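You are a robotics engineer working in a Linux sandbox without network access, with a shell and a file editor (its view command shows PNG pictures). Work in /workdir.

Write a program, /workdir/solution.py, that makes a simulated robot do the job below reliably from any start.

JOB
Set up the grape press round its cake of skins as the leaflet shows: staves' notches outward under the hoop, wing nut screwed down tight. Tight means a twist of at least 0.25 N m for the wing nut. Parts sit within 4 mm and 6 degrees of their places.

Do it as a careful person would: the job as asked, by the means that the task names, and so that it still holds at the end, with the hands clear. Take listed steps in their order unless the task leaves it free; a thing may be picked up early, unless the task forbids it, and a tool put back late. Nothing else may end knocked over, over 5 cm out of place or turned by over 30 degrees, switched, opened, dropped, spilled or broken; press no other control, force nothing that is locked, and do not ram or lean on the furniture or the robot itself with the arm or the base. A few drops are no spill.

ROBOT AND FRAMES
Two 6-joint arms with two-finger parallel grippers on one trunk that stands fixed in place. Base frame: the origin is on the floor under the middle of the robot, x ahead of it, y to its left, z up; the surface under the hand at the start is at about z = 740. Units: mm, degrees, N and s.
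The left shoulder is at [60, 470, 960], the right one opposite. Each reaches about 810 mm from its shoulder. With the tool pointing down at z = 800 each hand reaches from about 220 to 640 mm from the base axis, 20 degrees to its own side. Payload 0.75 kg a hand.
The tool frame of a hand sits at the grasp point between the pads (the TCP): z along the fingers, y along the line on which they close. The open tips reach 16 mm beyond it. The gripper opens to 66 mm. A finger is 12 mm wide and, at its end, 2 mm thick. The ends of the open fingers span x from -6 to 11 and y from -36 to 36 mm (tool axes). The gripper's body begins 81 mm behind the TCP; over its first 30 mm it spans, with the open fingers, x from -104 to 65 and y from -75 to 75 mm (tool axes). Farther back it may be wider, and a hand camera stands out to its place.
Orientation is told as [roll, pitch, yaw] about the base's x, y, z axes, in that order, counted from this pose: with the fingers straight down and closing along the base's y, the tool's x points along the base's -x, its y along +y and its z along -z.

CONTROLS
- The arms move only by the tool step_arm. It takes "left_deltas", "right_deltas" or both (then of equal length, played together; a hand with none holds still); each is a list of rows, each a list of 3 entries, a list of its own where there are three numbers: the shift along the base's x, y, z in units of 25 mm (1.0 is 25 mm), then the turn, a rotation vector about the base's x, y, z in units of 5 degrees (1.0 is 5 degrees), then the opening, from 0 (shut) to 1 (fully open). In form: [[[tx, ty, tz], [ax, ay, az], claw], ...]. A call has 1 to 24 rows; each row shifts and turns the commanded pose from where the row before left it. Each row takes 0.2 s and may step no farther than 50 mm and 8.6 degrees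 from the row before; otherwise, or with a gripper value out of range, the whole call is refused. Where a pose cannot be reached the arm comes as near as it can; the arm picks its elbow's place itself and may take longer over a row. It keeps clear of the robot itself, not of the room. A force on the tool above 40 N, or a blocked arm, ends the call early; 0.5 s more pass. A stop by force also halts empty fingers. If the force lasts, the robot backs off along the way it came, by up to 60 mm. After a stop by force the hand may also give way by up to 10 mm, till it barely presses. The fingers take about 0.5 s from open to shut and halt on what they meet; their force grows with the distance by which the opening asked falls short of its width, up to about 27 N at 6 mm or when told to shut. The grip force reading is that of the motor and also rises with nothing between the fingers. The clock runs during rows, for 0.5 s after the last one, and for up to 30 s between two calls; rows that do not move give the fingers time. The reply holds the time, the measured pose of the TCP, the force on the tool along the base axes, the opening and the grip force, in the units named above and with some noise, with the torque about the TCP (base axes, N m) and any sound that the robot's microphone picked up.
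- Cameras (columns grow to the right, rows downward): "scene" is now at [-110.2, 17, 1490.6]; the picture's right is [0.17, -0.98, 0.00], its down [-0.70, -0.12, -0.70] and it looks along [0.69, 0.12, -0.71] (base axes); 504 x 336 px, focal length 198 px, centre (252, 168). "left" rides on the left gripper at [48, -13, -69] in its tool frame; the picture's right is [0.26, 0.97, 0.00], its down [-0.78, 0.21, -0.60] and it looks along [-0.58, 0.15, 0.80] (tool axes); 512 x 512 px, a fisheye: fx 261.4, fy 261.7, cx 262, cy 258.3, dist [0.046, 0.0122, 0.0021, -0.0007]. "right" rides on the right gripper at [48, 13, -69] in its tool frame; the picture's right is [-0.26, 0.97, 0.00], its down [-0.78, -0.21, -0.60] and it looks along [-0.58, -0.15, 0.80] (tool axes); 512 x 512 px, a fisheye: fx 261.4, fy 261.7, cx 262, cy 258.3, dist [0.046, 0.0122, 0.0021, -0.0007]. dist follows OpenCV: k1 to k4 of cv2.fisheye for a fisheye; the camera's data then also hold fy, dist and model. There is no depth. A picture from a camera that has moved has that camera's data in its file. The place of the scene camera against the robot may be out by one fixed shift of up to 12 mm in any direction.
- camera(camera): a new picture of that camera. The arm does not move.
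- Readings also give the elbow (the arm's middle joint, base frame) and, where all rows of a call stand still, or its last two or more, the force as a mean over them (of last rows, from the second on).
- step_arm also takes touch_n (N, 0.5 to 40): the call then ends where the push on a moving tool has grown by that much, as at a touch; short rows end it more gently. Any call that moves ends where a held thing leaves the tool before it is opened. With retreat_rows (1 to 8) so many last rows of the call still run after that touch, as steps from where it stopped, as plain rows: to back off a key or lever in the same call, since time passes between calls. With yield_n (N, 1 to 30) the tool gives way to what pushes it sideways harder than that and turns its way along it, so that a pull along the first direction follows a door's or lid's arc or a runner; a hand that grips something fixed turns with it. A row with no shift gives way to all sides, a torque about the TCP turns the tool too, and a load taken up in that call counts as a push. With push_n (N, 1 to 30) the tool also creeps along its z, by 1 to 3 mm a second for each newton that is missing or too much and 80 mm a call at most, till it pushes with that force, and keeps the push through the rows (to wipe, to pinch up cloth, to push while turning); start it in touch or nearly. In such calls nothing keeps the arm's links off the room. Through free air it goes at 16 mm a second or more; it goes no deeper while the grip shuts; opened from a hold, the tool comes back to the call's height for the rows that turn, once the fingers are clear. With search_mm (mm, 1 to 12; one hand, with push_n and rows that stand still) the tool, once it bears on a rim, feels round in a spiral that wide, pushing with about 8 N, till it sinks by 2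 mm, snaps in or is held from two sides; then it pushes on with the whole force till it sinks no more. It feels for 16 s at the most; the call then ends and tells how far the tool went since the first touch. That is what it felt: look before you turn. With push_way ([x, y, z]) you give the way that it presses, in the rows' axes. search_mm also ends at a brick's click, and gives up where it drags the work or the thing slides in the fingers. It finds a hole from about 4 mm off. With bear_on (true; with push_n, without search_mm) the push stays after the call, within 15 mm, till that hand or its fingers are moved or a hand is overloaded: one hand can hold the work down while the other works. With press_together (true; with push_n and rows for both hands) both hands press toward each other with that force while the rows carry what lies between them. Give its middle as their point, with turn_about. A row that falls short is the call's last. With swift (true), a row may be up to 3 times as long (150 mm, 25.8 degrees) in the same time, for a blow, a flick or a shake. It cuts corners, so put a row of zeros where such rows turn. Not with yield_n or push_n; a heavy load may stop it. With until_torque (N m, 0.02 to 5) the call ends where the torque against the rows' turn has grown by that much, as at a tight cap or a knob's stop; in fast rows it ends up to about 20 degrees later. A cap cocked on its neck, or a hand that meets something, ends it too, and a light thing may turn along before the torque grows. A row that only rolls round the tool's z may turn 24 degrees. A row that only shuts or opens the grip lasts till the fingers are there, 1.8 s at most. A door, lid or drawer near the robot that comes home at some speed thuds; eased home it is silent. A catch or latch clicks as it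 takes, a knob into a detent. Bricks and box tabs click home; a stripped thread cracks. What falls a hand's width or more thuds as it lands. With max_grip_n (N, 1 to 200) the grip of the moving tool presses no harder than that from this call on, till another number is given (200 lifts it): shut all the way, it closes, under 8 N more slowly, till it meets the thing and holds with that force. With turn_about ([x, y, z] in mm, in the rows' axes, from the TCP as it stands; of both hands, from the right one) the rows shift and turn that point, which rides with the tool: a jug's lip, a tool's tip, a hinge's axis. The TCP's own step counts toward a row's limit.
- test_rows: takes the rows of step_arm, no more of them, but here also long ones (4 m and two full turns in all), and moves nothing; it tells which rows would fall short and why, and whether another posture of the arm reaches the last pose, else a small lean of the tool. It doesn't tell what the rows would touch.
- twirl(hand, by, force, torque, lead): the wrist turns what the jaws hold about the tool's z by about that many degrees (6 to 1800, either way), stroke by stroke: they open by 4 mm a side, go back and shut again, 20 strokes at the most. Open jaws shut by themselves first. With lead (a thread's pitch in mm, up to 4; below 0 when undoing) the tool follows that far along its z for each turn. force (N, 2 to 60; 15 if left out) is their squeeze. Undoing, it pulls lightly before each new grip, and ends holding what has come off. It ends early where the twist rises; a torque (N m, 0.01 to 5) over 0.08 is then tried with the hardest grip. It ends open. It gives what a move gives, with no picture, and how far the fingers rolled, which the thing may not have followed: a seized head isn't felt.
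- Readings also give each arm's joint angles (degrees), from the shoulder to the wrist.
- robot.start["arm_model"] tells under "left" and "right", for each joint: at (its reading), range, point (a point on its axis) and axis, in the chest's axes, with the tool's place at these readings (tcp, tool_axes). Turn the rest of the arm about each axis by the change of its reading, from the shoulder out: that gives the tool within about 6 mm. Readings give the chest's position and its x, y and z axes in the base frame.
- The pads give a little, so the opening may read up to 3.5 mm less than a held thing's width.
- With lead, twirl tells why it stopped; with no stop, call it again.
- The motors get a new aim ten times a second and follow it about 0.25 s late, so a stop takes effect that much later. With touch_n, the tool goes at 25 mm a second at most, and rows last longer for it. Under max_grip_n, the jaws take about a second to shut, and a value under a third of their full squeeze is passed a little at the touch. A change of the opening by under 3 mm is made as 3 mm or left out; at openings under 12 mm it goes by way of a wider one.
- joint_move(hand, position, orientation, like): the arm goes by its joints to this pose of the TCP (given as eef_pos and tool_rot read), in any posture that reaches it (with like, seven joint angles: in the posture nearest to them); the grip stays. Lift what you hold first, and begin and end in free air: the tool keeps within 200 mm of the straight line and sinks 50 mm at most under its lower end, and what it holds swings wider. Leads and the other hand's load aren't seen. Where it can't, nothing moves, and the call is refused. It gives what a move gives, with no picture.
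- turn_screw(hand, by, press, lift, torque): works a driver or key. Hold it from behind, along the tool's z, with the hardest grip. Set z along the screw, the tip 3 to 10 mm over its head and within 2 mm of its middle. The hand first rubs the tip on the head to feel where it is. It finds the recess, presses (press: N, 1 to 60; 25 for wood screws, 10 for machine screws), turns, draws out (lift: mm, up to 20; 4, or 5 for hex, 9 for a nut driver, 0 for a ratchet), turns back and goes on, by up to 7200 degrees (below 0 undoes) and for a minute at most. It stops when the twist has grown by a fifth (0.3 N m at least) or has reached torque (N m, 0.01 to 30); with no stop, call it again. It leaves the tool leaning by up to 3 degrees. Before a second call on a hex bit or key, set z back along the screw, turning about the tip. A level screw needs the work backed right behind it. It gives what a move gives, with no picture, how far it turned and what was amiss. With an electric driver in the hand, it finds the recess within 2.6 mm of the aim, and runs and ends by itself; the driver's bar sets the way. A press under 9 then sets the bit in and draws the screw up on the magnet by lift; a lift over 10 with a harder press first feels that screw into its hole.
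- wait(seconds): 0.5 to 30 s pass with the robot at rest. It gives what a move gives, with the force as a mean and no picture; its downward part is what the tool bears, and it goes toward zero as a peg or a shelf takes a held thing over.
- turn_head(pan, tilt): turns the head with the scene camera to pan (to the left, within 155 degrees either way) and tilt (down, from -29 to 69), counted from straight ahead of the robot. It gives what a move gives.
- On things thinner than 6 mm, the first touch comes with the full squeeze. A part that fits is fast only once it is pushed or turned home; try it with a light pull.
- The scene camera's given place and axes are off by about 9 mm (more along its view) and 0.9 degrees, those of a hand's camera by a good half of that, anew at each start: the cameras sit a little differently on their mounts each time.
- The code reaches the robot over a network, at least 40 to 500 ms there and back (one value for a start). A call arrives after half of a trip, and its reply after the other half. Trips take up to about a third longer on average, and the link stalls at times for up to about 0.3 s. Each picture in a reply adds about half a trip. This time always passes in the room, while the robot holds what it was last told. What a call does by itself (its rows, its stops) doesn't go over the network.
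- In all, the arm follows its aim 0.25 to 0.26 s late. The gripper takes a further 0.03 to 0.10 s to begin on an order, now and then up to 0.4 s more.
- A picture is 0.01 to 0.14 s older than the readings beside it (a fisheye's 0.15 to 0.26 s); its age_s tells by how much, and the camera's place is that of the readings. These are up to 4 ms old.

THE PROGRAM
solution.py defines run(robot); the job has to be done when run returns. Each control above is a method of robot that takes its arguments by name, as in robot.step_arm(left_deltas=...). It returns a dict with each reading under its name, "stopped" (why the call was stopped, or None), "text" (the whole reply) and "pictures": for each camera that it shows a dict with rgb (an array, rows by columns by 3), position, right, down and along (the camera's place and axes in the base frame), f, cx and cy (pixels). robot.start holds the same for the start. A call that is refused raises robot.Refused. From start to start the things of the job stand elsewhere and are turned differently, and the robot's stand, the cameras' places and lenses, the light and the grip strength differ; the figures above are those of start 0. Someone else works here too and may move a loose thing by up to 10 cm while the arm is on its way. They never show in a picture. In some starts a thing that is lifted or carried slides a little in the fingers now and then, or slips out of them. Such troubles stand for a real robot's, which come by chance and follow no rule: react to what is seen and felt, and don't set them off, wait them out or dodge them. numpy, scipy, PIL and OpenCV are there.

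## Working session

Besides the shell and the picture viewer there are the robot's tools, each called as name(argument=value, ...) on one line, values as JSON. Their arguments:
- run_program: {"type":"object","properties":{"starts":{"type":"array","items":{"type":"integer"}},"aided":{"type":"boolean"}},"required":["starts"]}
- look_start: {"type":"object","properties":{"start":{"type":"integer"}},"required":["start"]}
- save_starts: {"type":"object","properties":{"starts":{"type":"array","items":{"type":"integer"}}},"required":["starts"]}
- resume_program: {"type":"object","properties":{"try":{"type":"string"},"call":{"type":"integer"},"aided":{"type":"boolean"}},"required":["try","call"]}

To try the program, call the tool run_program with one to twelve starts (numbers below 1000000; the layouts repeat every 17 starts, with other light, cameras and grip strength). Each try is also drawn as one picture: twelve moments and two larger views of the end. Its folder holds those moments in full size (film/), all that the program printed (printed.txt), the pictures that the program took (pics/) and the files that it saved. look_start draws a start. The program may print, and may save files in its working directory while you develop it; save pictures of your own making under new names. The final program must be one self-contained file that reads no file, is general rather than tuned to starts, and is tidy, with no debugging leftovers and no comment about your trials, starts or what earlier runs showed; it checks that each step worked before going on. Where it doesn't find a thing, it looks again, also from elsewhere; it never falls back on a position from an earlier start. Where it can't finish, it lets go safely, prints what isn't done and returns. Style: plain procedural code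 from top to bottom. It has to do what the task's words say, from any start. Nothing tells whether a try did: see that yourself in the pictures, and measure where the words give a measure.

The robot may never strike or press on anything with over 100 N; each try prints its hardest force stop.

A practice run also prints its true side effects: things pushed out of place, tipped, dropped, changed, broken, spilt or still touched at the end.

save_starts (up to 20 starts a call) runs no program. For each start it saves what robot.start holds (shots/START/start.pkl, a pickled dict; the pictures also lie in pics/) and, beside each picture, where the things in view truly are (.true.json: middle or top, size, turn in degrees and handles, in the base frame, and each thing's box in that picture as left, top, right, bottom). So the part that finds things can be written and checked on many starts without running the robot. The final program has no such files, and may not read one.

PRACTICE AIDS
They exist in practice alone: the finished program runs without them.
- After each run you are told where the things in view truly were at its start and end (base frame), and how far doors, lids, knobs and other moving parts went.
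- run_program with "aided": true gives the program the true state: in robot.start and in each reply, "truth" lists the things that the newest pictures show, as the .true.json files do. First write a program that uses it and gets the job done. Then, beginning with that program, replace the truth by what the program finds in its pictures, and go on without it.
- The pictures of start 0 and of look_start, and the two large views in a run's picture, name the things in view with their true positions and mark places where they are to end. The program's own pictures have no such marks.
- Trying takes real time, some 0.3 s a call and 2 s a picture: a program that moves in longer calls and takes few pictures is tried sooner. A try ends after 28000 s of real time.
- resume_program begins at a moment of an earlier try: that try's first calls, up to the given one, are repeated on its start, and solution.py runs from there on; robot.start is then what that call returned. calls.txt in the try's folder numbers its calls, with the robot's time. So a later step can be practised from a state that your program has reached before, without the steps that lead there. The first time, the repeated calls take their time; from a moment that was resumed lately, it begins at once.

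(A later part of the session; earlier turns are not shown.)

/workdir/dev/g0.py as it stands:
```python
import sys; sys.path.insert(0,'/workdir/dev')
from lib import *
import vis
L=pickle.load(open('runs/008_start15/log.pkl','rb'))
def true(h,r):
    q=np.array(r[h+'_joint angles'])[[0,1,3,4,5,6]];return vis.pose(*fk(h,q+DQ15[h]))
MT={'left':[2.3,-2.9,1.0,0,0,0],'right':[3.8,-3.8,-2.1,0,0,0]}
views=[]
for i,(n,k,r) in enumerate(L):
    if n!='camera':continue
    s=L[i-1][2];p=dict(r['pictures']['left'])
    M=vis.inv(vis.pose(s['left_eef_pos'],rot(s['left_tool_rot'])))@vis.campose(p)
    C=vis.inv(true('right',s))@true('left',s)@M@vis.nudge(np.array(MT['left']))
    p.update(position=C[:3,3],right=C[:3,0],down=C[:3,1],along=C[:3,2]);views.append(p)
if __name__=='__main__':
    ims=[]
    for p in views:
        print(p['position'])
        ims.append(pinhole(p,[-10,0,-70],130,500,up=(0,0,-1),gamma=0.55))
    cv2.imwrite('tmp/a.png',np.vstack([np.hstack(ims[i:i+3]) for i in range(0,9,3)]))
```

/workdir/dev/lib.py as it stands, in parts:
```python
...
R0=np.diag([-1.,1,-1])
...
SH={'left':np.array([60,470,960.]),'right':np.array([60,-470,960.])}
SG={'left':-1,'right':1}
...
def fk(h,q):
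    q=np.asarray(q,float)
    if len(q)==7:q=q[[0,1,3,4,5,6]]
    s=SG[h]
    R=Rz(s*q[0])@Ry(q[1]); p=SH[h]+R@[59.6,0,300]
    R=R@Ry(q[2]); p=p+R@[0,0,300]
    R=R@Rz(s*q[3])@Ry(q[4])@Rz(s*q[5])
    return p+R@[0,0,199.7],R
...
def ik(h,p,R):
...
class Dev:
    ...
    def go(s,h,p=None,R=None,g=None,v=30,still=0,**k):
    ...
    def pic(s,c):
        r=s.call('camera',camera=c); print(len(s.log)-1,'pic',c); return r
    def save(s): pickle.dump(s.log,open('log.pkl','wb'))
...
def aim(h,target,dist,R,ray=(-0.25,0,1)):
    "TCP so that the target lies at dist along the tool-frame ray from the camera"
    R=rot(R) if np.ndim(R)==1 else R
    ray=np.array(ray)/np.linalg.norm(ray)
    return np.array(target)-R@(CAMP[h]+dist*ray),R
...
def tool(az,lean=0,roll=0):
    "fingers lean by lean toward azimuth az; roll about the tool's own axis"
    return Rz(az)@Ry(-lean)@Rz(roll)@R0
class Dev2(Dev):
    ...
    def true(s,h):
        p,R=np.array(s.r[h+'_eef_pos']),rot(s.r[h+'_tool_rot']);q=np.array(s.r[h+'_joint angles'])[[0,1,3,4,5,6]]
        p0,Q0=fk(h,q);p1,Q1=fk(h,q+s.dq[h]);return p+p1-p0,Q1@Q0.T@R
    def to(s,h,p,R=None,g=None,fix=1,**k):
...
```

View /workdir/tmp/a.png

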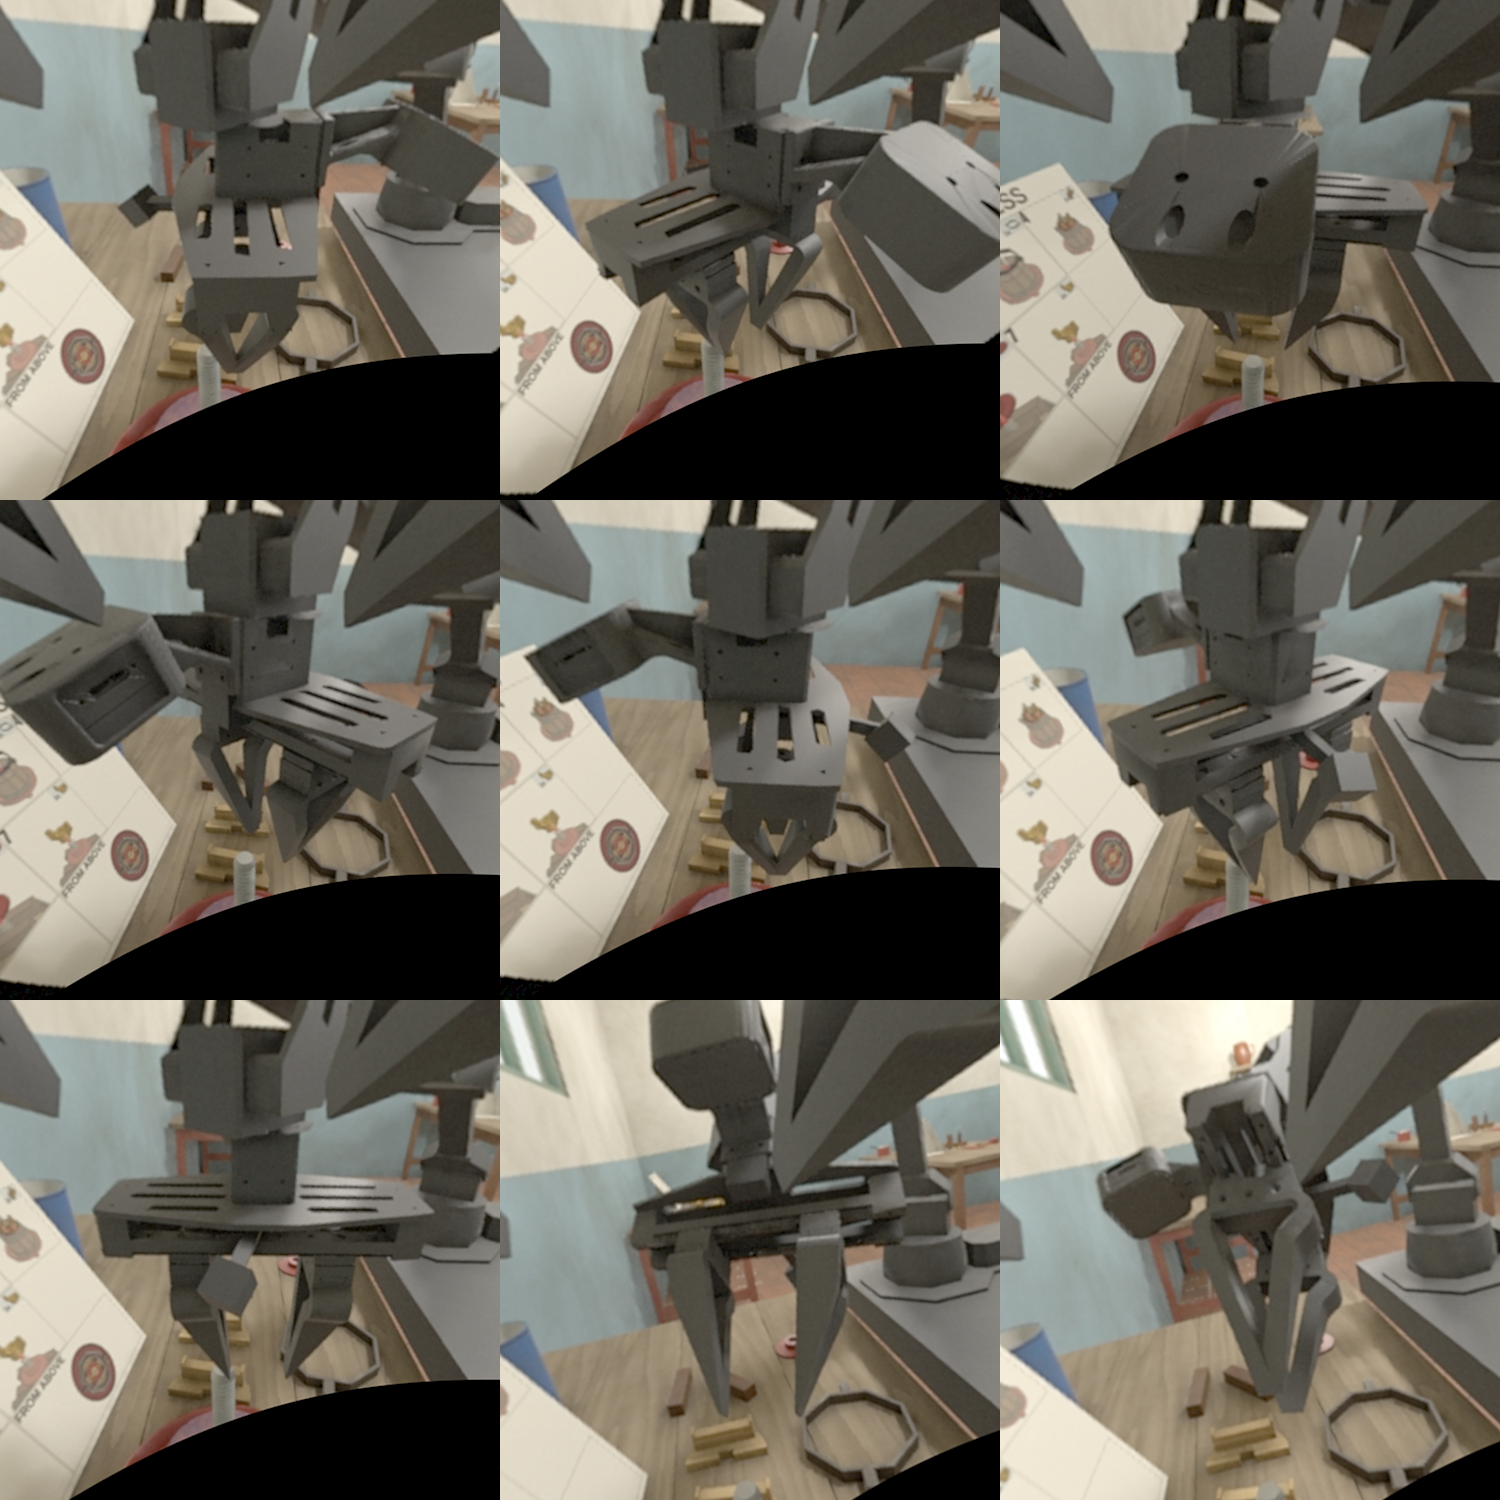

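```bash
cd /workdir && cat > solution.py <<'E'
import sys; sys.path.insert(0,'/workdir/dev')
from lib import *
import builtins
def run(robot):
    D=Dev2(robot); D.show=lambda *a:None
    D.to('right',[330,60,1000],tool(65,45),g=0.5,fix=0)
    D.to('right',[330,100,960],tool(65,88))
    c=np.array([330,100,960.])-tool(65,88)[:,2]*40
    p,R=aim('left',c,185,tool(-25,25),(-0.3,0,1));print(p)
    D.to('left',[p[0],p[1]+100,p[2]+20],R,fix=0)
    D.to('left',p,R)
    for roll in (0,45,90,135,-135,-90,-45):
        if roll==-135: D.to('right',[330,100,960],tool(65,88,0))
        D.to('right',[330,100,960],tool(65,88,roll));D.go('right',still=1);D.pic('left');print(D.r['stopped'],D.true('right')[0],D.r['right_joint angles'])
    D.to('right',[330,100,960],tool(65,88,0),g=0);D.go('right',still=3);D.pic('left')
    D.to('right',[330,100,960],tool(65,88,0),g=1);D.go('right',still=3);D.pic('left')
    D.save()
E
```

```text
(no output)
```

run_program(starts=[15], aided=true)

```text
start 15: the program ran to its end; ended at 24 s after 25 calls; force stops 0; side effects: none; picture: runs/009_start15/film.png
truly, at the start (base frame, mm): press base middle [421.0, -38.0, 840.0], turned -90.0 degrees; oak stave middle [330.0, 113.0, 791.0], turned 177.0 degrees; oak stave middle [434.0, 331.0, 791.0], turned 5.0 degrees; oak stave middle [276.0, -41.0, 791.0], turned -157.0 degrees; oak stave middle [438.0, 132.0, 791.0], turned 15.0 degrees; oak stave middle [415.0, 442.0, 791.0], turned -171.0 degrees; oak stave middle [281.0, 65.0, 791.0], turned -89.0 degrees; oak stave middle [273.0, 418.0, 791.0], turned 101.0 degrees; oak stave middle [562.0, 223.0, 791.0], turned 125.0 degrees; iron hoop middle [284.0, -264.0, 749.0], turned -102.0 degrees; half board middle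 [445.0, -201.0, 760.0], turned -100.0 degrees; dark block middle [514.0, -444.0, 752.0], turned 83.0 degrees; half board middle [450.0, -302.0, 760.0], turned -93.0 degrees; dark block middle [432.0, -430.0, 752.0], turned -54.0 degrees; pressure plate middle [305.0, -503.0, 750.0], turned -166.0 degrees; wing nut middle [543.0, 313.0, 757.0], turned -152.0 degrees
truly, at the end (base frame, mm): press base middle [421.0, -38.0, 840.0], turned -90.0 degrees; oak stave middle [330.0, 113.0, 791.0], turned 177.0 degrees; oak stave middle [434.0, 331.0, 791.0], turned 5.0 degrees; oak stave middle [276.0, -41.0, 791.0], turned -157.0 degrees; oak stave middle [438.0, 132.0, 791.0], turned 15.0 degrees; oak stave middle [415.0, 442.0, 791.0], turned -171.0 degrees; oak stave middle [281.0, 65.0, 791.0], turned -89.0 degrees; oak stave middle [273.0, 418.0, 791.0], turned 101.0 degrees; oak stave middle [562.0, 223.0, 791.0], turned 125.0 degrees; iron hoop middle [284.0, -264.0, 749.0], turned -102.0 degrees; dark block middle [514.0, -444.0, 752.0], turned 83.0 degrees; half board middle [450.0, -302.0, 760.0], turned -93.0 degrees; dark block middle [432.0, -430.0, 752.0], turned -54.0 degrees; pressure plate middle [305.0, -503.0, 750.0], turned -166.0 degrees; wing nut middle [543.0, 313.0, 757.0], turned -152.0 degrees; stave holder middle [333.0, 238.0, 749.0], turned -90.0 degrees
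UNREACHABLE right [368.31  87.87 972.78] [104.06 -87.5  -45.95] [  62.43   34.22   98.58 -173.71   43.59  177.82]
[ 272.92   96.85 1057.28]
UNREACHABLE right [368.01  87.37 972.18] [ 99.36 -87.52 -41.34] [  62.47   34.13   98.74 -173.5    43.46  177.69]
6 pic left
None [330.13  55.14 995.02] [59.4, 21.0, 0.0, 84.5, 11.0, 31.6, -7.4]
10 pic left
None [328.05  79.17 991.54] [62.0, 21.7, 0.0, 94.7, -69.2, 3.4, 54.7]
UNREACHABLE right [369.18  83.34 971.59] [-91.3   -2.54 149.1 ] [  61.61   34.18   99.63 -176.38   45.16   89.93]
13 pic left
None [328.73  99.1  956.39] [62.4, 33.7, 0.0, 100.2, -173.2, 42.8, 88.6]
UNREACHABLE right [369.18  83.44 971.79] [-90.65  42.46 149.37] [  61.27   33.77   99.62 -177.9    43.9    46.01]
15 pic left
None [328.83  99.   956.19] [62.4, 33.7, 0.0, 100.2, -173.2, 42.8, 88.6]
UNREACHABLE right [369.08  83.54 971.99] [104.83 -87.36 -47.71] [  62.53   33.92   99.46 -172.23   44.32  176.92]
UNREACHABLE right [369.08  83.54 971.99] [ 87.82  47.53 -32.73] [  61.71   32.91   99.5  -175.68   41.02  -45.64]
17 pic left
None [328.83  99.1  955.99] [62.4, 33.7, 0.0, 100.2, -173.2, 42.8, 88.6]
UNREACHABLE right [364.9  82.  962.5] [ 60.3 -87.2  -3.8] [  63.19   33.81  100.29 -170.23   43.12  175.43]
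20 pic left
None [327.08  99.57 955.81] [63.2, 33.8, 0.0, 100.3, -170.3, 43.0, 175.4]
UNREACHABLE right [361.8  84.2 962.5] [ 68.8 -85.2 -13.5] [  64.22   33.81   99.97 -166.91   42.77  175.06]
23 pic left
None [323.97 101.94 956.39] [64.2, 33.8, 0.0, 100.0, -167.0, 42.7, 175.1]
UNREACHABLE right [367.99  82.57 967.5 ] [ 89.4  -86.99 -30.96] [  61.98   33.95   99.94 -174.89   43.97  179.33]
UNREACHABLE right [361.8  84.2 962.5] [ 68.8 -85.2 -13.5] [  64.22   33.81   99.97 -166.91   42.77  175.06]
24 pic left
UNREACHABLE right [367.99  82.57 967.5 ] [ 89.4  -86.99 -30.96] [  61.98   33.95   99.94 -174.89   43.97  179.33]
UNREACHABLE right [361.8  84.2 962.5] [ 68.8 -85.2 -13.5] [  64.22   33.81   99.97 -166.91   42.77  175.06]
25 pic left
```

```bash
cd /workdir && sed -i 's/008_start15/009_start15/; s/\[-10,0,-70\],130/[0,0,-35],75/' dev/g0.py && python3 dev/g0.py
```

```text
Traceback (most recent call last):
  File "/workdir/dev/g0.py", line 12, in <module>
    M=vis.inv(vis.pose(s['left_eef_pos'],rot(s['left_tool_rot'])))@vis.campose(p)
                       ~^^^^^^^^^^^^^^^^
KeyError: 'left_eef_pos'
```

View /workdir/tmp/a.png

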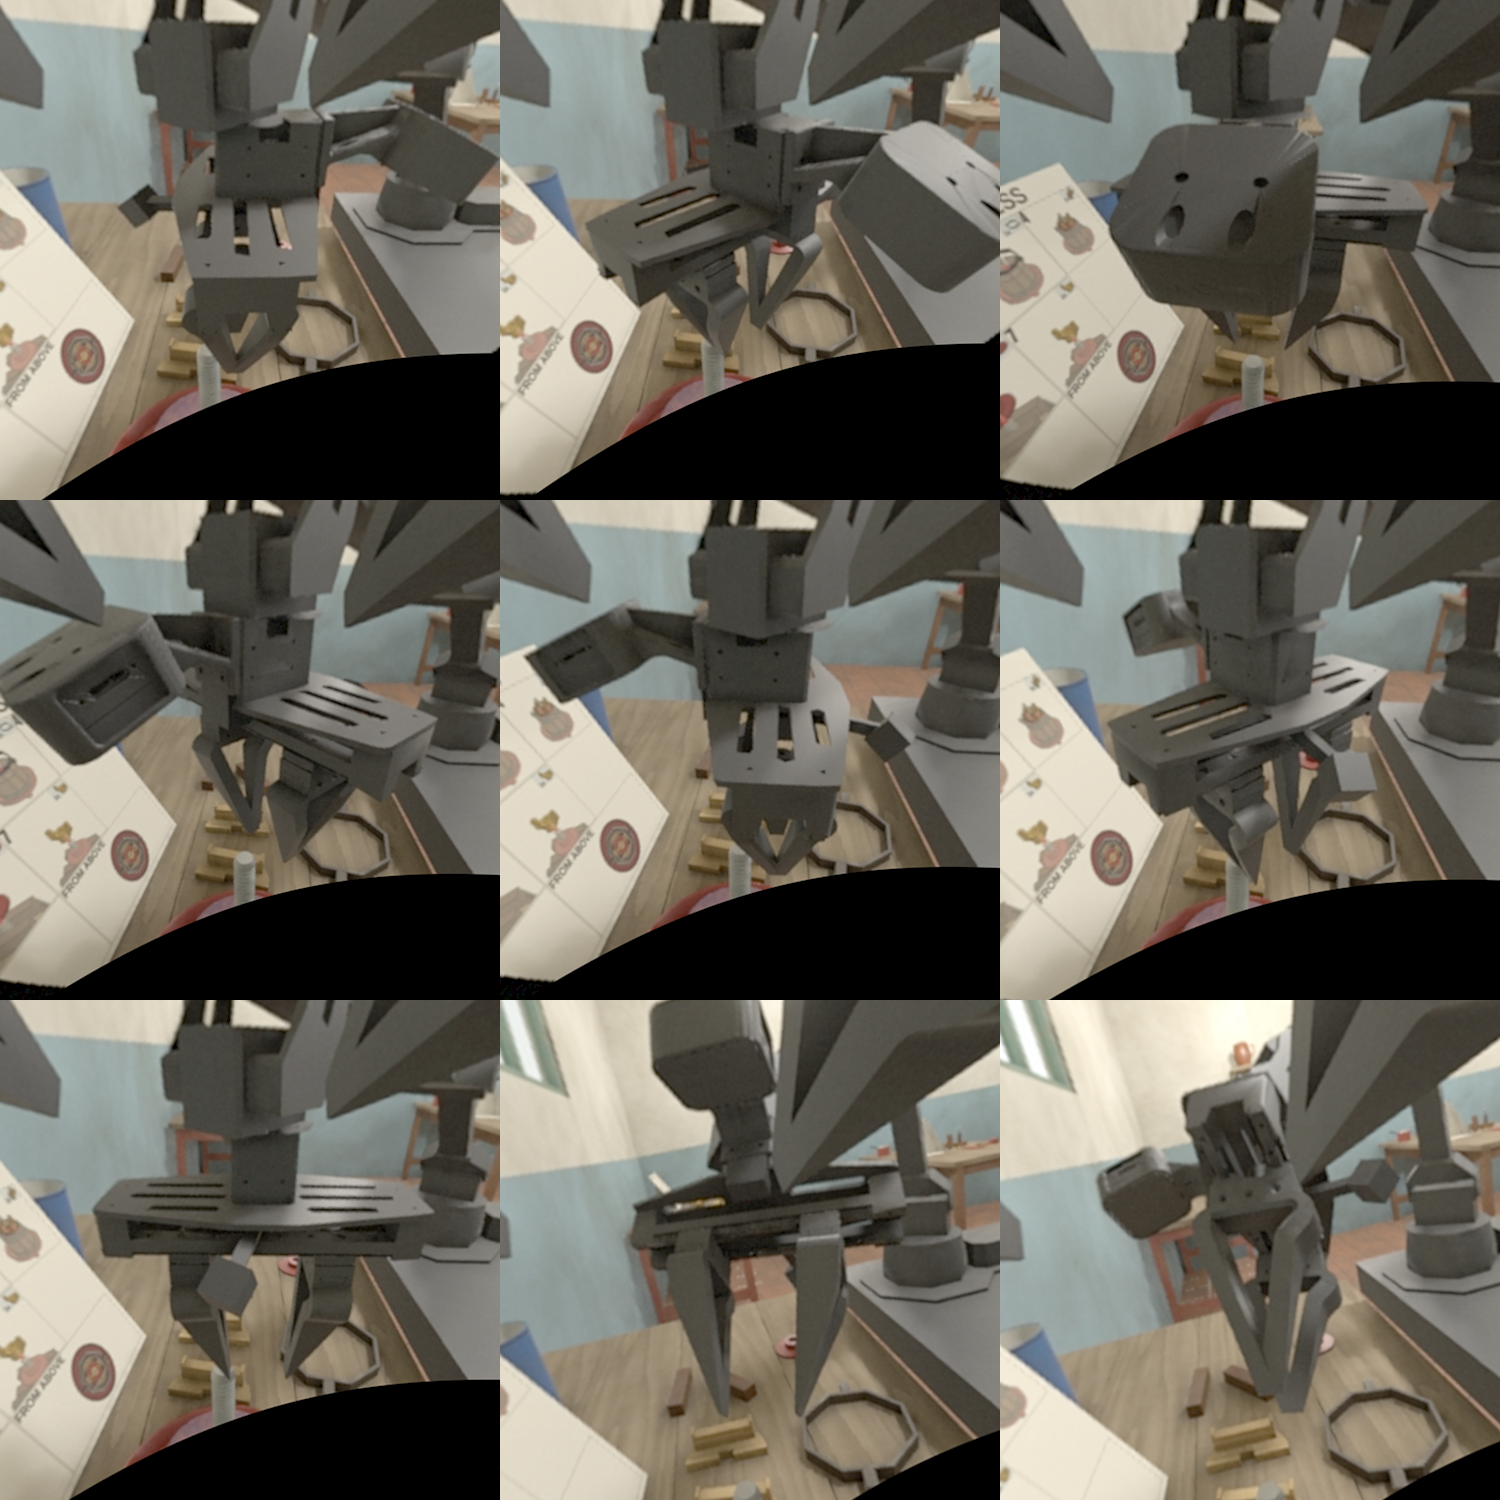

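```bash
cd /workdir && cat > solution.py <<'E'
import sys; sys.path.insert(0,'/workdir/dev')
from lib import *
import lib
ik0=lib.ik
def ik1(h,p,R):
    q=ik0(h,p,R)
    if q is not None and abs(q[3])>100: q[3]-=180*np.sign(q[3]);q[4]*=-1;q[5]-=180*np.sign(q[5])
    return q
lib.ik=ik1
def run(robot):
    D=Dev2(robot); D.show=lambda *a:None
    P=np.array([490,20,1030.]);az=49
    D.to('right',P,tool(az,48),g=0.5)
    c=P-tool(az,48)[:,2]*35
    p,R=aim('left',c,165,tool(-45,50),(-0.62,0.15,1));print(p)
    D.to('left',p,R)
    for roll in (0,45,90,135,160,0,-45,-90,-135):
        D.to('right',P,tool(az,48,roll));D.go('right',still=1);D.pic('left');print(D.r['stopped'],D.true('right')[0],D.r['right_joint angles'])
    D.save()
E
```

```text
(no output)
```

run_program(starts=[15], aided=true)

```text
start 15: the program ran to its end; ended at 46 s after 40 calls; force stops 0; side effects: none; picture: runs/010_start15/film.png
truly, at the start (base frame, mm): press base middle [421.0, -38.0, 840.0], turned -90.0 degrees; oak stave middle [330.0, 113.0, 791.0], turned 177.0 degrees; oak stave middle [434.0, 331.0, 791.0], turned 5.0 degrees; oak stave middle [276.0, -41.0, 791.0], turned -157.0 degrees; oak stave middle [438.0, 132.0, 791.0], turned 15.0 degrees; oak stave middle [415.0, 442.0, 791.0], turned -171.0 degrees; oak stave middle [281.0, 65.0, 791.0], turned -89.0 degrees; oak stave middle [273.0, 418.0, 791.0], turned 101.0 degrees; oak stave middle [562.0, 223.0, 791.0], turned 125.0 degrees; iron hoop middle [284.0, -264.0, 749.0], turned -102.0 degrees; half board middle [445.0, -201.0, 760.0], turned -100.0 degrees; dark block middle [514.0, -444.0, 752.0], turned 83.0 degrees; half board middle [450.0, -302.0, 760.0], turned -93.0 degrees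; dark block middle [432.0, -430.0, 752.0], turned -54.0 degrees; pressure plate middle [305.0, -503.0, 750.0], turned -166.0 degrees; wing nut middle [543.0, 313.0, 757.0], turned -152.0 degrees
truly, at the end (base frame, mm): press base middle [421.0, -38.0, 840.0], turned -90.0 degrees; oak stave middle [330.0, 113.0, 791.0], turned 177.0 degrees; oak stave middle [434.0, 331.0, 791.0], turned 5.0 degrees; oak stave middle [276.0, -41.0, 791.0], turned -157.0 degrees; oak stave middle [438.0, 132.0, 791.0], turned 15.0 degrees; oak stave middle [415.0, 442.0, 791.0], turned -171.0 degrees; oak stave middle [281.0, 65.0, 791.0], turned -89.0 degrees; oak stave middle [273.0, 418.0, 791.0], turned 101.0 degrees; oak stave middle [562.0, 223.0, 791.0], turned 125.0 degrees; iron hoop middle [284.0, -264.0, 749.0], turned -102.0 degrees; half board middle [445.0, -201.0, 760.0], turned -100.0 degrees; dark block middle [514.0, -444.0, 752.0], turned 83.0 degrees; half board middle [450.0, -302.0, 760.0], turned -93.0 degrees; dark block middle [432.0, -430.0, 752.0], turned -54.0 degrees; pressure plate middle [305.0, -503.0, 750.0], turned -166.0 degrees; wing nut middle [543.0, 313.0, 757.0], turned -152.0 degrees
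[ 412.01   50.17 1069.19]
8 pic left
None [ 489.69   21.04 1029.24] [46.3, 31.1, 0.0, 63.1, 5.8, 39.2, -1.5]
12 pic left
None [ 491.88   19.2  1031.25] [45.8, 31.1, 0.0, 62.7, 7.0, 39.7, -47.6]
16 pic left
None [ 497.2    13.98 1030.21] [45.3, 31.1, 0.0, 62.9, 6.3, 39.6, -93.1]
20 pic left
None [ 489.43   21.46 1030.65] [46.3, 31.1, 0.0, 62.9, 6.2, 39.4, -137.1]
24 pic left
None [ 490.61   20.06 1027.29] [46.1, 31.1, 0.0, 63.6, 6.5, 38.7, -162.4]
28 pic left
None [ 492.17   21.25 1016.99] [46.1, 32.2, 0.0, 63.0, 5.9, 39.1, -1.2]
32 pic left
None [ 488.88   22.97 1033.43] [46.5, 31.1, 0.0, 62.5, 5.9, 39.5, 43.8]
36 pic left
None [ 487.79   22.46 1032.79] [46.6, 30.8, 0.0, 63.0, 5.6, 39.4, 89.4]
40 pic left
None [ 488.93   21.07 1032.94] [46.4, 30.8, 0.0, 63.0, 5.8, 39.4, 134.0]
```

```bash
cd /workdir && sed -i 's/009_start15/010_start15/' dev/g0.py && python3 dev/g0.py
```

```text
[ -9.65 161.5  -52.25]
[-122.15  111.69  -49.42]
[-173.13   -6.74  -52.41]
[-110.32 -119.27  -49.13]
[ -47.27 -157.2   -51.66]
[-14.64 163.96 -63.52]
[109.97 116.4  -50.61]
[159.43   4.85 -49.91]
[ 117.7  -110.01  -50.18]
```

View /workdir/tmp/a.png

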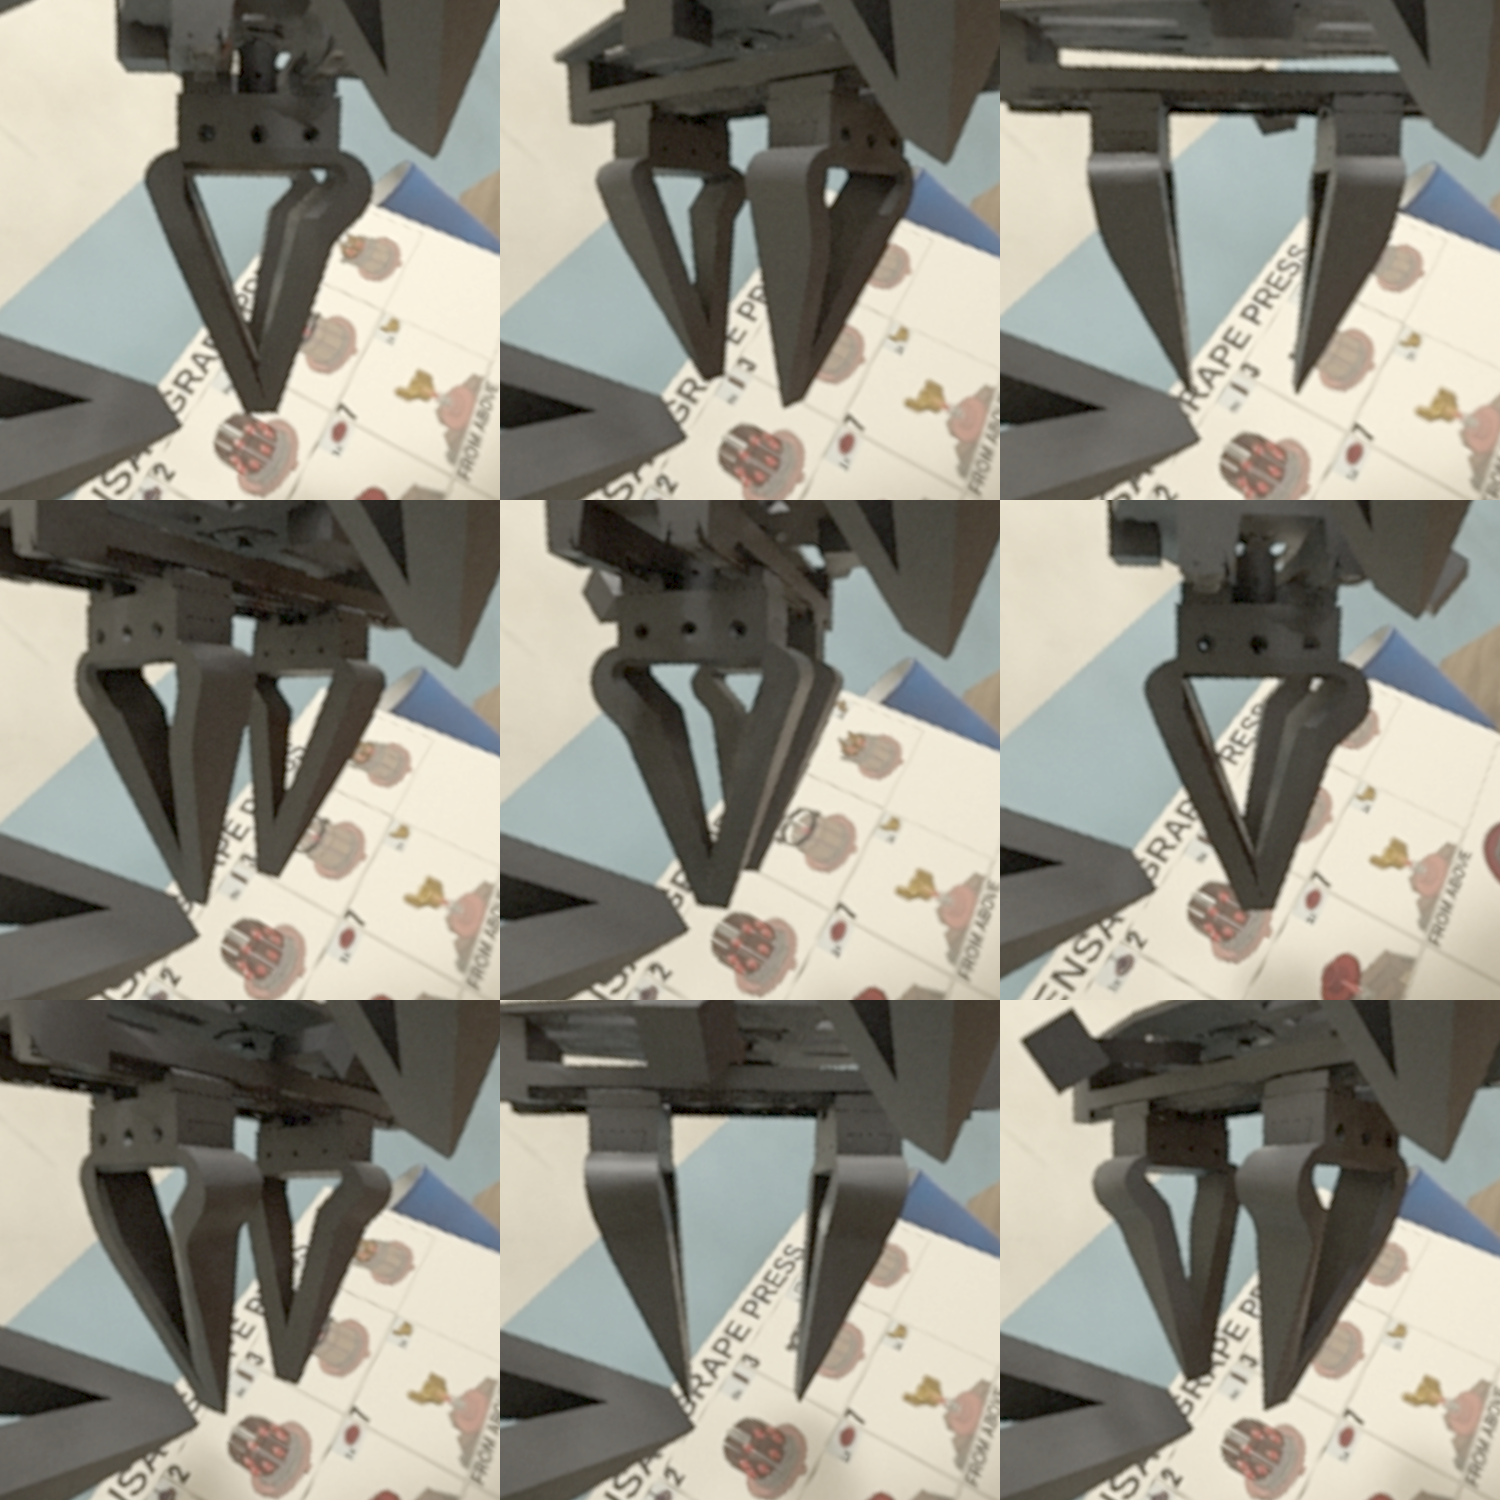

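```bash
cd /workdir
python3 dev/fr1.py; python3 - <<'E'
import sys; sys.path.insert(0,'/workdir/dev')
from lib import *
rec=pickle.load(open('runs/006_start4/rec.pkl','rb'))
h='left'
pq=None
for tag,tg,r in rec[:42]:
    q=np.array(r[h+'_joint angles'])[[0,1,3,4,5,6]];qc=ik(h,*tg[h])
    print(tag.ljust(5),'dcmd',(qc-pq).round(2) if pq is not None else '','err',(q-qc).round(2));pq=qc
print(pickle.load(open('shots/0/start.pkl','rb')).keys())
E
```

```text
runs/006_start4
left
1
[[ 1.41 -0.72  7.44  0.91 -0.77  0.08]
 [ 0.16  0.12  0.77  0.26  0.31  0.18]
 [ 0.   -0.15 -0.16 -0.4  -0.    0.  ]
 [-0.    0.11 -0.09 -0.56 -0.18  0.  ]]
res
[0.11 0.1  0.16 0.15 0.19 0.22]
runs/006_start4
right
1
[[ 0.78  0.26  6.92 -0.77 -0.52 -0.06]
 [ 0.1   0.31  1.02  0.15  0.17  0.18]
 [-0.   -0.15 -0.13 -0.15  0.11 -0.  ]
 [ 0.    0.05 -0.18  0.06 -0.06  0.  ]]
res
[0.09 0.1  0.11 0.16 0.17 0.21]
runs/006_start9
left
1
[[-0.92  0.63  6.91  0.67 -0.55 -0.07]
 [ 0.19  0.25 -1.56  0.23  0.1   0.25]
 [-0.   -0.16 -0.12  0.18  0.27 -0.  ]
 [-0.    0.08  0.53 -0.4   0.41  0.  ]]
res
[0.13 0.11 0.21 0.22 0.24 0.32]
runs/006_start9
right
1
[[ 0.2   1.03  5.83 -1.17 -0.57 -0.04]
 [ 0.19  0.16  0.13  0.17  0.53  0.21]
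 [ 0.   -0.13 -0.09 -0.27 -4.28  0.  ]
 [ 0.    0.08  0.06 -0.04 -5.2   0.  ]]
res
[0.12 0.1  0.19 0.22 0.22 0.25]
big   dcmd  err [-0.29 -0.66 -0.29  1.    0.97 -0.49]
still dcmd [0. 0. 0. 0. 0. 0.] err [-0.29 -0.56 -0.19  1.    0.87 -0.59]
wait  dcmd [0. 0. 0. 0. 0. 0.] err [-0.29 -0.56 -0.09  1.    0.87 -0.59]
wait  dcmd [0. 0. 0. 0. 0. 0.] err [-0.29 -0.56 -0.09  1.1   0.87 -0.59]
wait  dcmd [0. 0. 0. 0. 0. 0.] err [-0.29 -0.46 -0.09  1.1   0.87 -0.59]
small dcmd [ 0.04  0.27 -0.6   0.18  0.44  0.09] err [-0.33 -0.53  0.41  0.92  0.44 -0.68]
small dcmd [ 0.2   0.15 -0.92  0.29  0.44  0.15] err [-0.53 -0.28  0.22  0.93  0.69 -0.83]
small dcmd [-0.08  0.05 -0.08  0.11  0.18 -0.06] err [-0.45 -0.33  0.3   0.82  0.51 -0.77]
small dcmd [-0.2   0.27 -0.3  -0.19 -0.32 -0.38] err [-0.35 -0.2   0.2   1.01  0.83 -0.59]
small dcmd [-0.04  0.41 -0.57  0.15  0.35  0.39] err [-0.41 -0.31  0.17  1.16  0.69 -0.98]
small dcmd [ 0.35 -0.12  1.56  0.   -1.16  0.05] err [-0.56 -0.19 -0.49  1.16  0.94 -0.84]
big   dcmd [ -5.62   5.03 -10.51  -4.09 -10.54  62.05] err [ 0.16 -0.72  1.42  0.34 -0.32 -0.29]
still dcmd [0. 0. 0. 0. 0. 0.] err [ 0.16 -0.72  1.32  0.24 -0.32 -0.29]
small dcmd [-0.45  1.15 -2.14  0.42  1.73 -0.65] err [ 0.21 -0.77  1.36 -0.08 -0.65  0.37]
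small dcmd [-1.59 -1.09  1.75  1.33 -1.67 -0.03] err [ 0.19  0.32  0.41 -0.21  0.03 -0.01]
small dcmd [-2.09  0.34  0.73  2.34 -1.18 -3.78] err [ 0.08 -0.01  0.58 -0.05 -0.19  0.37]
small dcmd [ 1.71 -0.96  2.83 -2.29 -2.21  2.49] err [-0.33  0.85  0.25  0.84  0.03 -0.92]
small dcmd [-0.07 -0.3   0.73  0.05 -0.65 -0.37] err [-0.26  0.65  0.53  0.39 -0.33 -0.46]
small dcmd [ 0.5   2.16 -4.    0.27  2.4   1.76] err [-0.16 -0.81  1.23  0.22 -0.62 -0.32]
big   dcmd [-19.42 -31.82  50.14  16.63 -22.75 -69.6 ] err [-0.75  0.21 -0.41  1.78  1.43 -2.11]
still dcmd [0. 0. 0. 0. 0. 0.] err [-0.75  0.11 -0.31  1.88  1.43 -2.21]
small dcmd [-2.04  2.38 -1.18  3.3  -0.38 -3.18] err [-0.8  -0.57  0.36  1.78  1.21 -2.33]
small dcmd [ 1.11  1.87 -3.91 -1.01  4.61  1.46] err [-0.91 -0.54  0.27  1.6   1.2  -1.8 ]
small dcmd [-1.96  0.43 -0.97  2.47  1.84 -3.7 ] err [-0.65 -0.68  0.34  1.63  1.16 -1.8 ]
small dcmd [ 0.9   1.27 -1.8  -1.61  0.12  3.25] err [-0.94 -0.64  0.44  1.74  1.23 -1.75]
small dcmd [ 0.39 -0.28  0.28  0.2  -0.65  0.61] err [-1.04 -0.26  0.05  1.74  1.48 -2.16]
small dcmd [ 0.15  0.07  0.22  0.14 -0.28  0.22] err [-0.79 -0.33 -0.16  1.6   1.46 -1.68]
big   dcmd [  8.45   7.63 -21.3  -18.45  32.32  23.25] err [-0.54 -0.47  0.04  0.95  0.64 -0.82]
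still dcmd [0. 0. 0. 0. 0. 0.] err [-0.54 -0.37 -0.06  0.85  0.74 -0.82]
small dcmd [-0.2  -0.15  0.39  0.14 -0.41 -0.13] err [-0.35 -0.22 -0.45  0.71  1.16 -0.69]
small dcmd [ 0.35  0.04 -0.12 -0.39 -0.06  0.41] err [-0.69 -0.26 -0.33  1.1   1.11 -1.1 ]
small dcmd [-0.15 -0.22  0.61 -0.05 -0.83  0.19] err [-0.54 -0.04 -0.94  1.15  1.24 -1.29]
small dcmd [ 0.13 -0.02 -0.67 -0.22  0.68 -0.74] err [-0.67 -0.02 -0.27  1.17  0.77 -0.75]
small dcmd [ 0.05 -1.09  1.7  -0.21 -1.59  0.63] err [-0.72  0.66 -0.67  1.28  1.16 -1.38]
small dcmd [ 0.24  0.02  0.19 -0.34 -0.3   0.31] err [-0.66  0.64 -0.66  1.12  0.96 -1.19]
big   dcmd [ -2.38  15.01 -10.83   7.19 -16.15 -39.28] err [-0.08 -0.17 -0.03  1.03  1.91 -0.51]
still dcmd [0. 0. 0. 0. 0. 0.] err [-0.08 -0.07 -0.13  1.13  1.71 -0.71]
wait  dcmd [0. 0. 0. 0. 0. 0.] err [-0.08  0.03 -0.23  1.13  1.71 -0.71]
wait  dcmd [0. 0. 0. 0. 0. 0.] err [-0.08  0.03 -0.33  1.13  1.61 -0.71]
wait  dcmd [0. 0. 0. 0. 0. 0.] err [-0.08  0.03 -0.33  1.13  1.61 -0.71]
small dcmd [ 0.16 -0.3   0.25 -0.4   0.05  0.48] err [-0.24  0.33 -0.58  1.53  1.56 -1.19]
small dcmd [ 0.01  0.26 -0.01  0.14 -0.46  0.14] err [-0.25  0.08 -0.58  1.39  2.02 -1.43]
dict_keys(['stopped', 'text', 'time', 'left_eef_pos', 'left_tool_rot', 'left_contact_force', 'left_ft_torque', 'left_grip_width', 'left_gripper_force', 'left_joint angles', 'left_elbow', 'right_eef_pos', 'right_tool_rot', 'right_contact_force', 'right_ft_torque', 'right_grip_width', 'right_gripper_force', 'right_joint angles', 'right_elbow', 'chest position', 'chest axes', 'head pan, tilt', 'pictures', 'arm_model'])
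```

```bash
cd /workdir && cat > solution.py <<'E'
import sys; sys.path.insert(0,'/workdir/dev')
from lib import *
def run(robot):
    rng=np.random.default_rng(1);r=robot.start
    cmd={h:(np.array(r[h+'_eef_pos'])+[0,0,7],R0) for h in SH};rec=[]
    def play(Q,tag,still=1):
        rows={}
        for h in SH:
            rows[h+'_deltas']=[]
            for q in list(Q[h])+[Q[h][-1]]*still:
                p,R=fk(h,q);rows[h+'_deltas'].append([((p-cmd[h][0])/25).tolist(),(Rot.from_matrix(R@cmd[h][1].T).as_rotvec(degrees=True)/5).tolist(),1]);cmd[h]=(p,R)
        r=robot.step_arm(**rows)
        rec.append((tag,{h:Q[h][-1].copy() for h in SH},r))
    for p,az,lean in (((380,200,950),-40,0),((500,120,980),-40,40),((330,380,900),0,10)):
        q0={h:ik(h,*cmd[h]) for h in SH}
        q1={h:ik(h,np.array(p)*[1,-SG[h],1],tool(-SG[h]*az,lean)) for h in SH}
        play({h:np.linspace(q0[h],q1[h],15)[1:] for h in SH},'big')
        sg=np.array([1,1,-1,1,-1,1])
        for a in list(np.arange(0,1.6,0.2))+list(np.arange(1.2,-0.9,-0.2)): play({h:[q1[h]+a*sg] for h in SH},'ramp')
        for k in range(8):
            d=rng.normal(0,0.4,6);amp=np.array([.45,.9,.9,.7,.7,.7])*(1 if k%2 else -1)
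            play({h:[q1[h]+d+amp*a for a in(1.2,1.2,-1,-1,.8,.8,-.6,-.6,.4,.4,-.2,-.2,0)] for h in SH},'dith')
    pickle.dump(rec,open('rec.pkl','wb'))
E
```

```text
(no output)
```

run_program(starts=[15], aided=true)

```text
start 15: the program ran to its end; ended at 147 s after 84 calls; force stops 0; side effects: none; picture: runs/011_start15/film.png
truly, at the start (base frame, mm): press base middle [421.0, -38.0, 840.0], turned -90.0 degrees; oak stave middle [330.0, 113.0, 791.0], turned 177.0 degrees; oak stave middle [434.0, 331.0, 791.0], turned 5.0 degrees; oak stave middle [276.0, -41.0, 791.0], turned -157.0 degrees; oak stave middle [438.0, 132.0, 791.0], turned 15.0 degrees; oak stave middle [415.0, 442.0, 791.0], turned -171.0 degrees; oak stave middle [281.0, 65.0, 791.0], turned -89.0 degrees; oak stave middle [273.0, 418.0, 791.0], turned 101.0 degrees; oak stave middle [562.0, 223.0, 791.0], turned 125.0 degrees; iron hoop middle [284.0, -264.0, 749.0], turned -102.0 degrees; half board middle [445.0, -201.0, 760.0], turned -100.0 degrees; dark block middle [514.0, -444.0, 752.0], turned 83.0 degrees; half board middle [450.0, -302.0, 760.0], turned -93.0 degrees; dark block middle [432.0, -430.0, 752.0], turned -54.0 degrees; pressure plate middle [305.0, -503.0, 750.0], turned -166.0 degrees; wing nut middle [543.0, 313.0, 757.0], turned -152.0 degrees
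truly, at the end (base frame, mm): press base middle [421.0, -38.0, 840.0], turned -90.0 degrees; oak stave middle [330.0, 113.0, 791.0], turned 177.0 degrees; oak stave middle [434.0, 331.0, 791.0], turned 5.0 degrees; oak stave middle [276.0, -41.0, 791.0], turned -157.0 degrees; oak stave middle [438.0, 132.0, 791.0], turned 15.0 degrees; oak stave middle [415.0, 442.0, 791.0], turned -171.0 degrees; oak stave middle [281.0, 65.0, 791.0], turned -89.0 degrees; oak stave middle [273.0, 418.0, 791.0], turned 101.0 degrees; oak stave middle [562.0, 223.0, 791.0], turned 125.0 degrees; iron hoop middle [284.0, -264.0, 749.0], turned -102.0 degrees; half board middle [445.0, -201.0, 760.0], turned -100.0 degrees; dark block middle [514.0, -444.0, 752.0], turned 83.0 degrees; half board middle [450.0, -302.0, 760.0], turned -93.0 degrees; dark block middle [432.0, -430.0, 752.0], turned -54.0 degrees; pressure plate middle [305.0, -503.0, 750.0], turned -166.0 degrees; wing nut middle [543.0, 313.0, 757.0], turned -152.0 degrees
```

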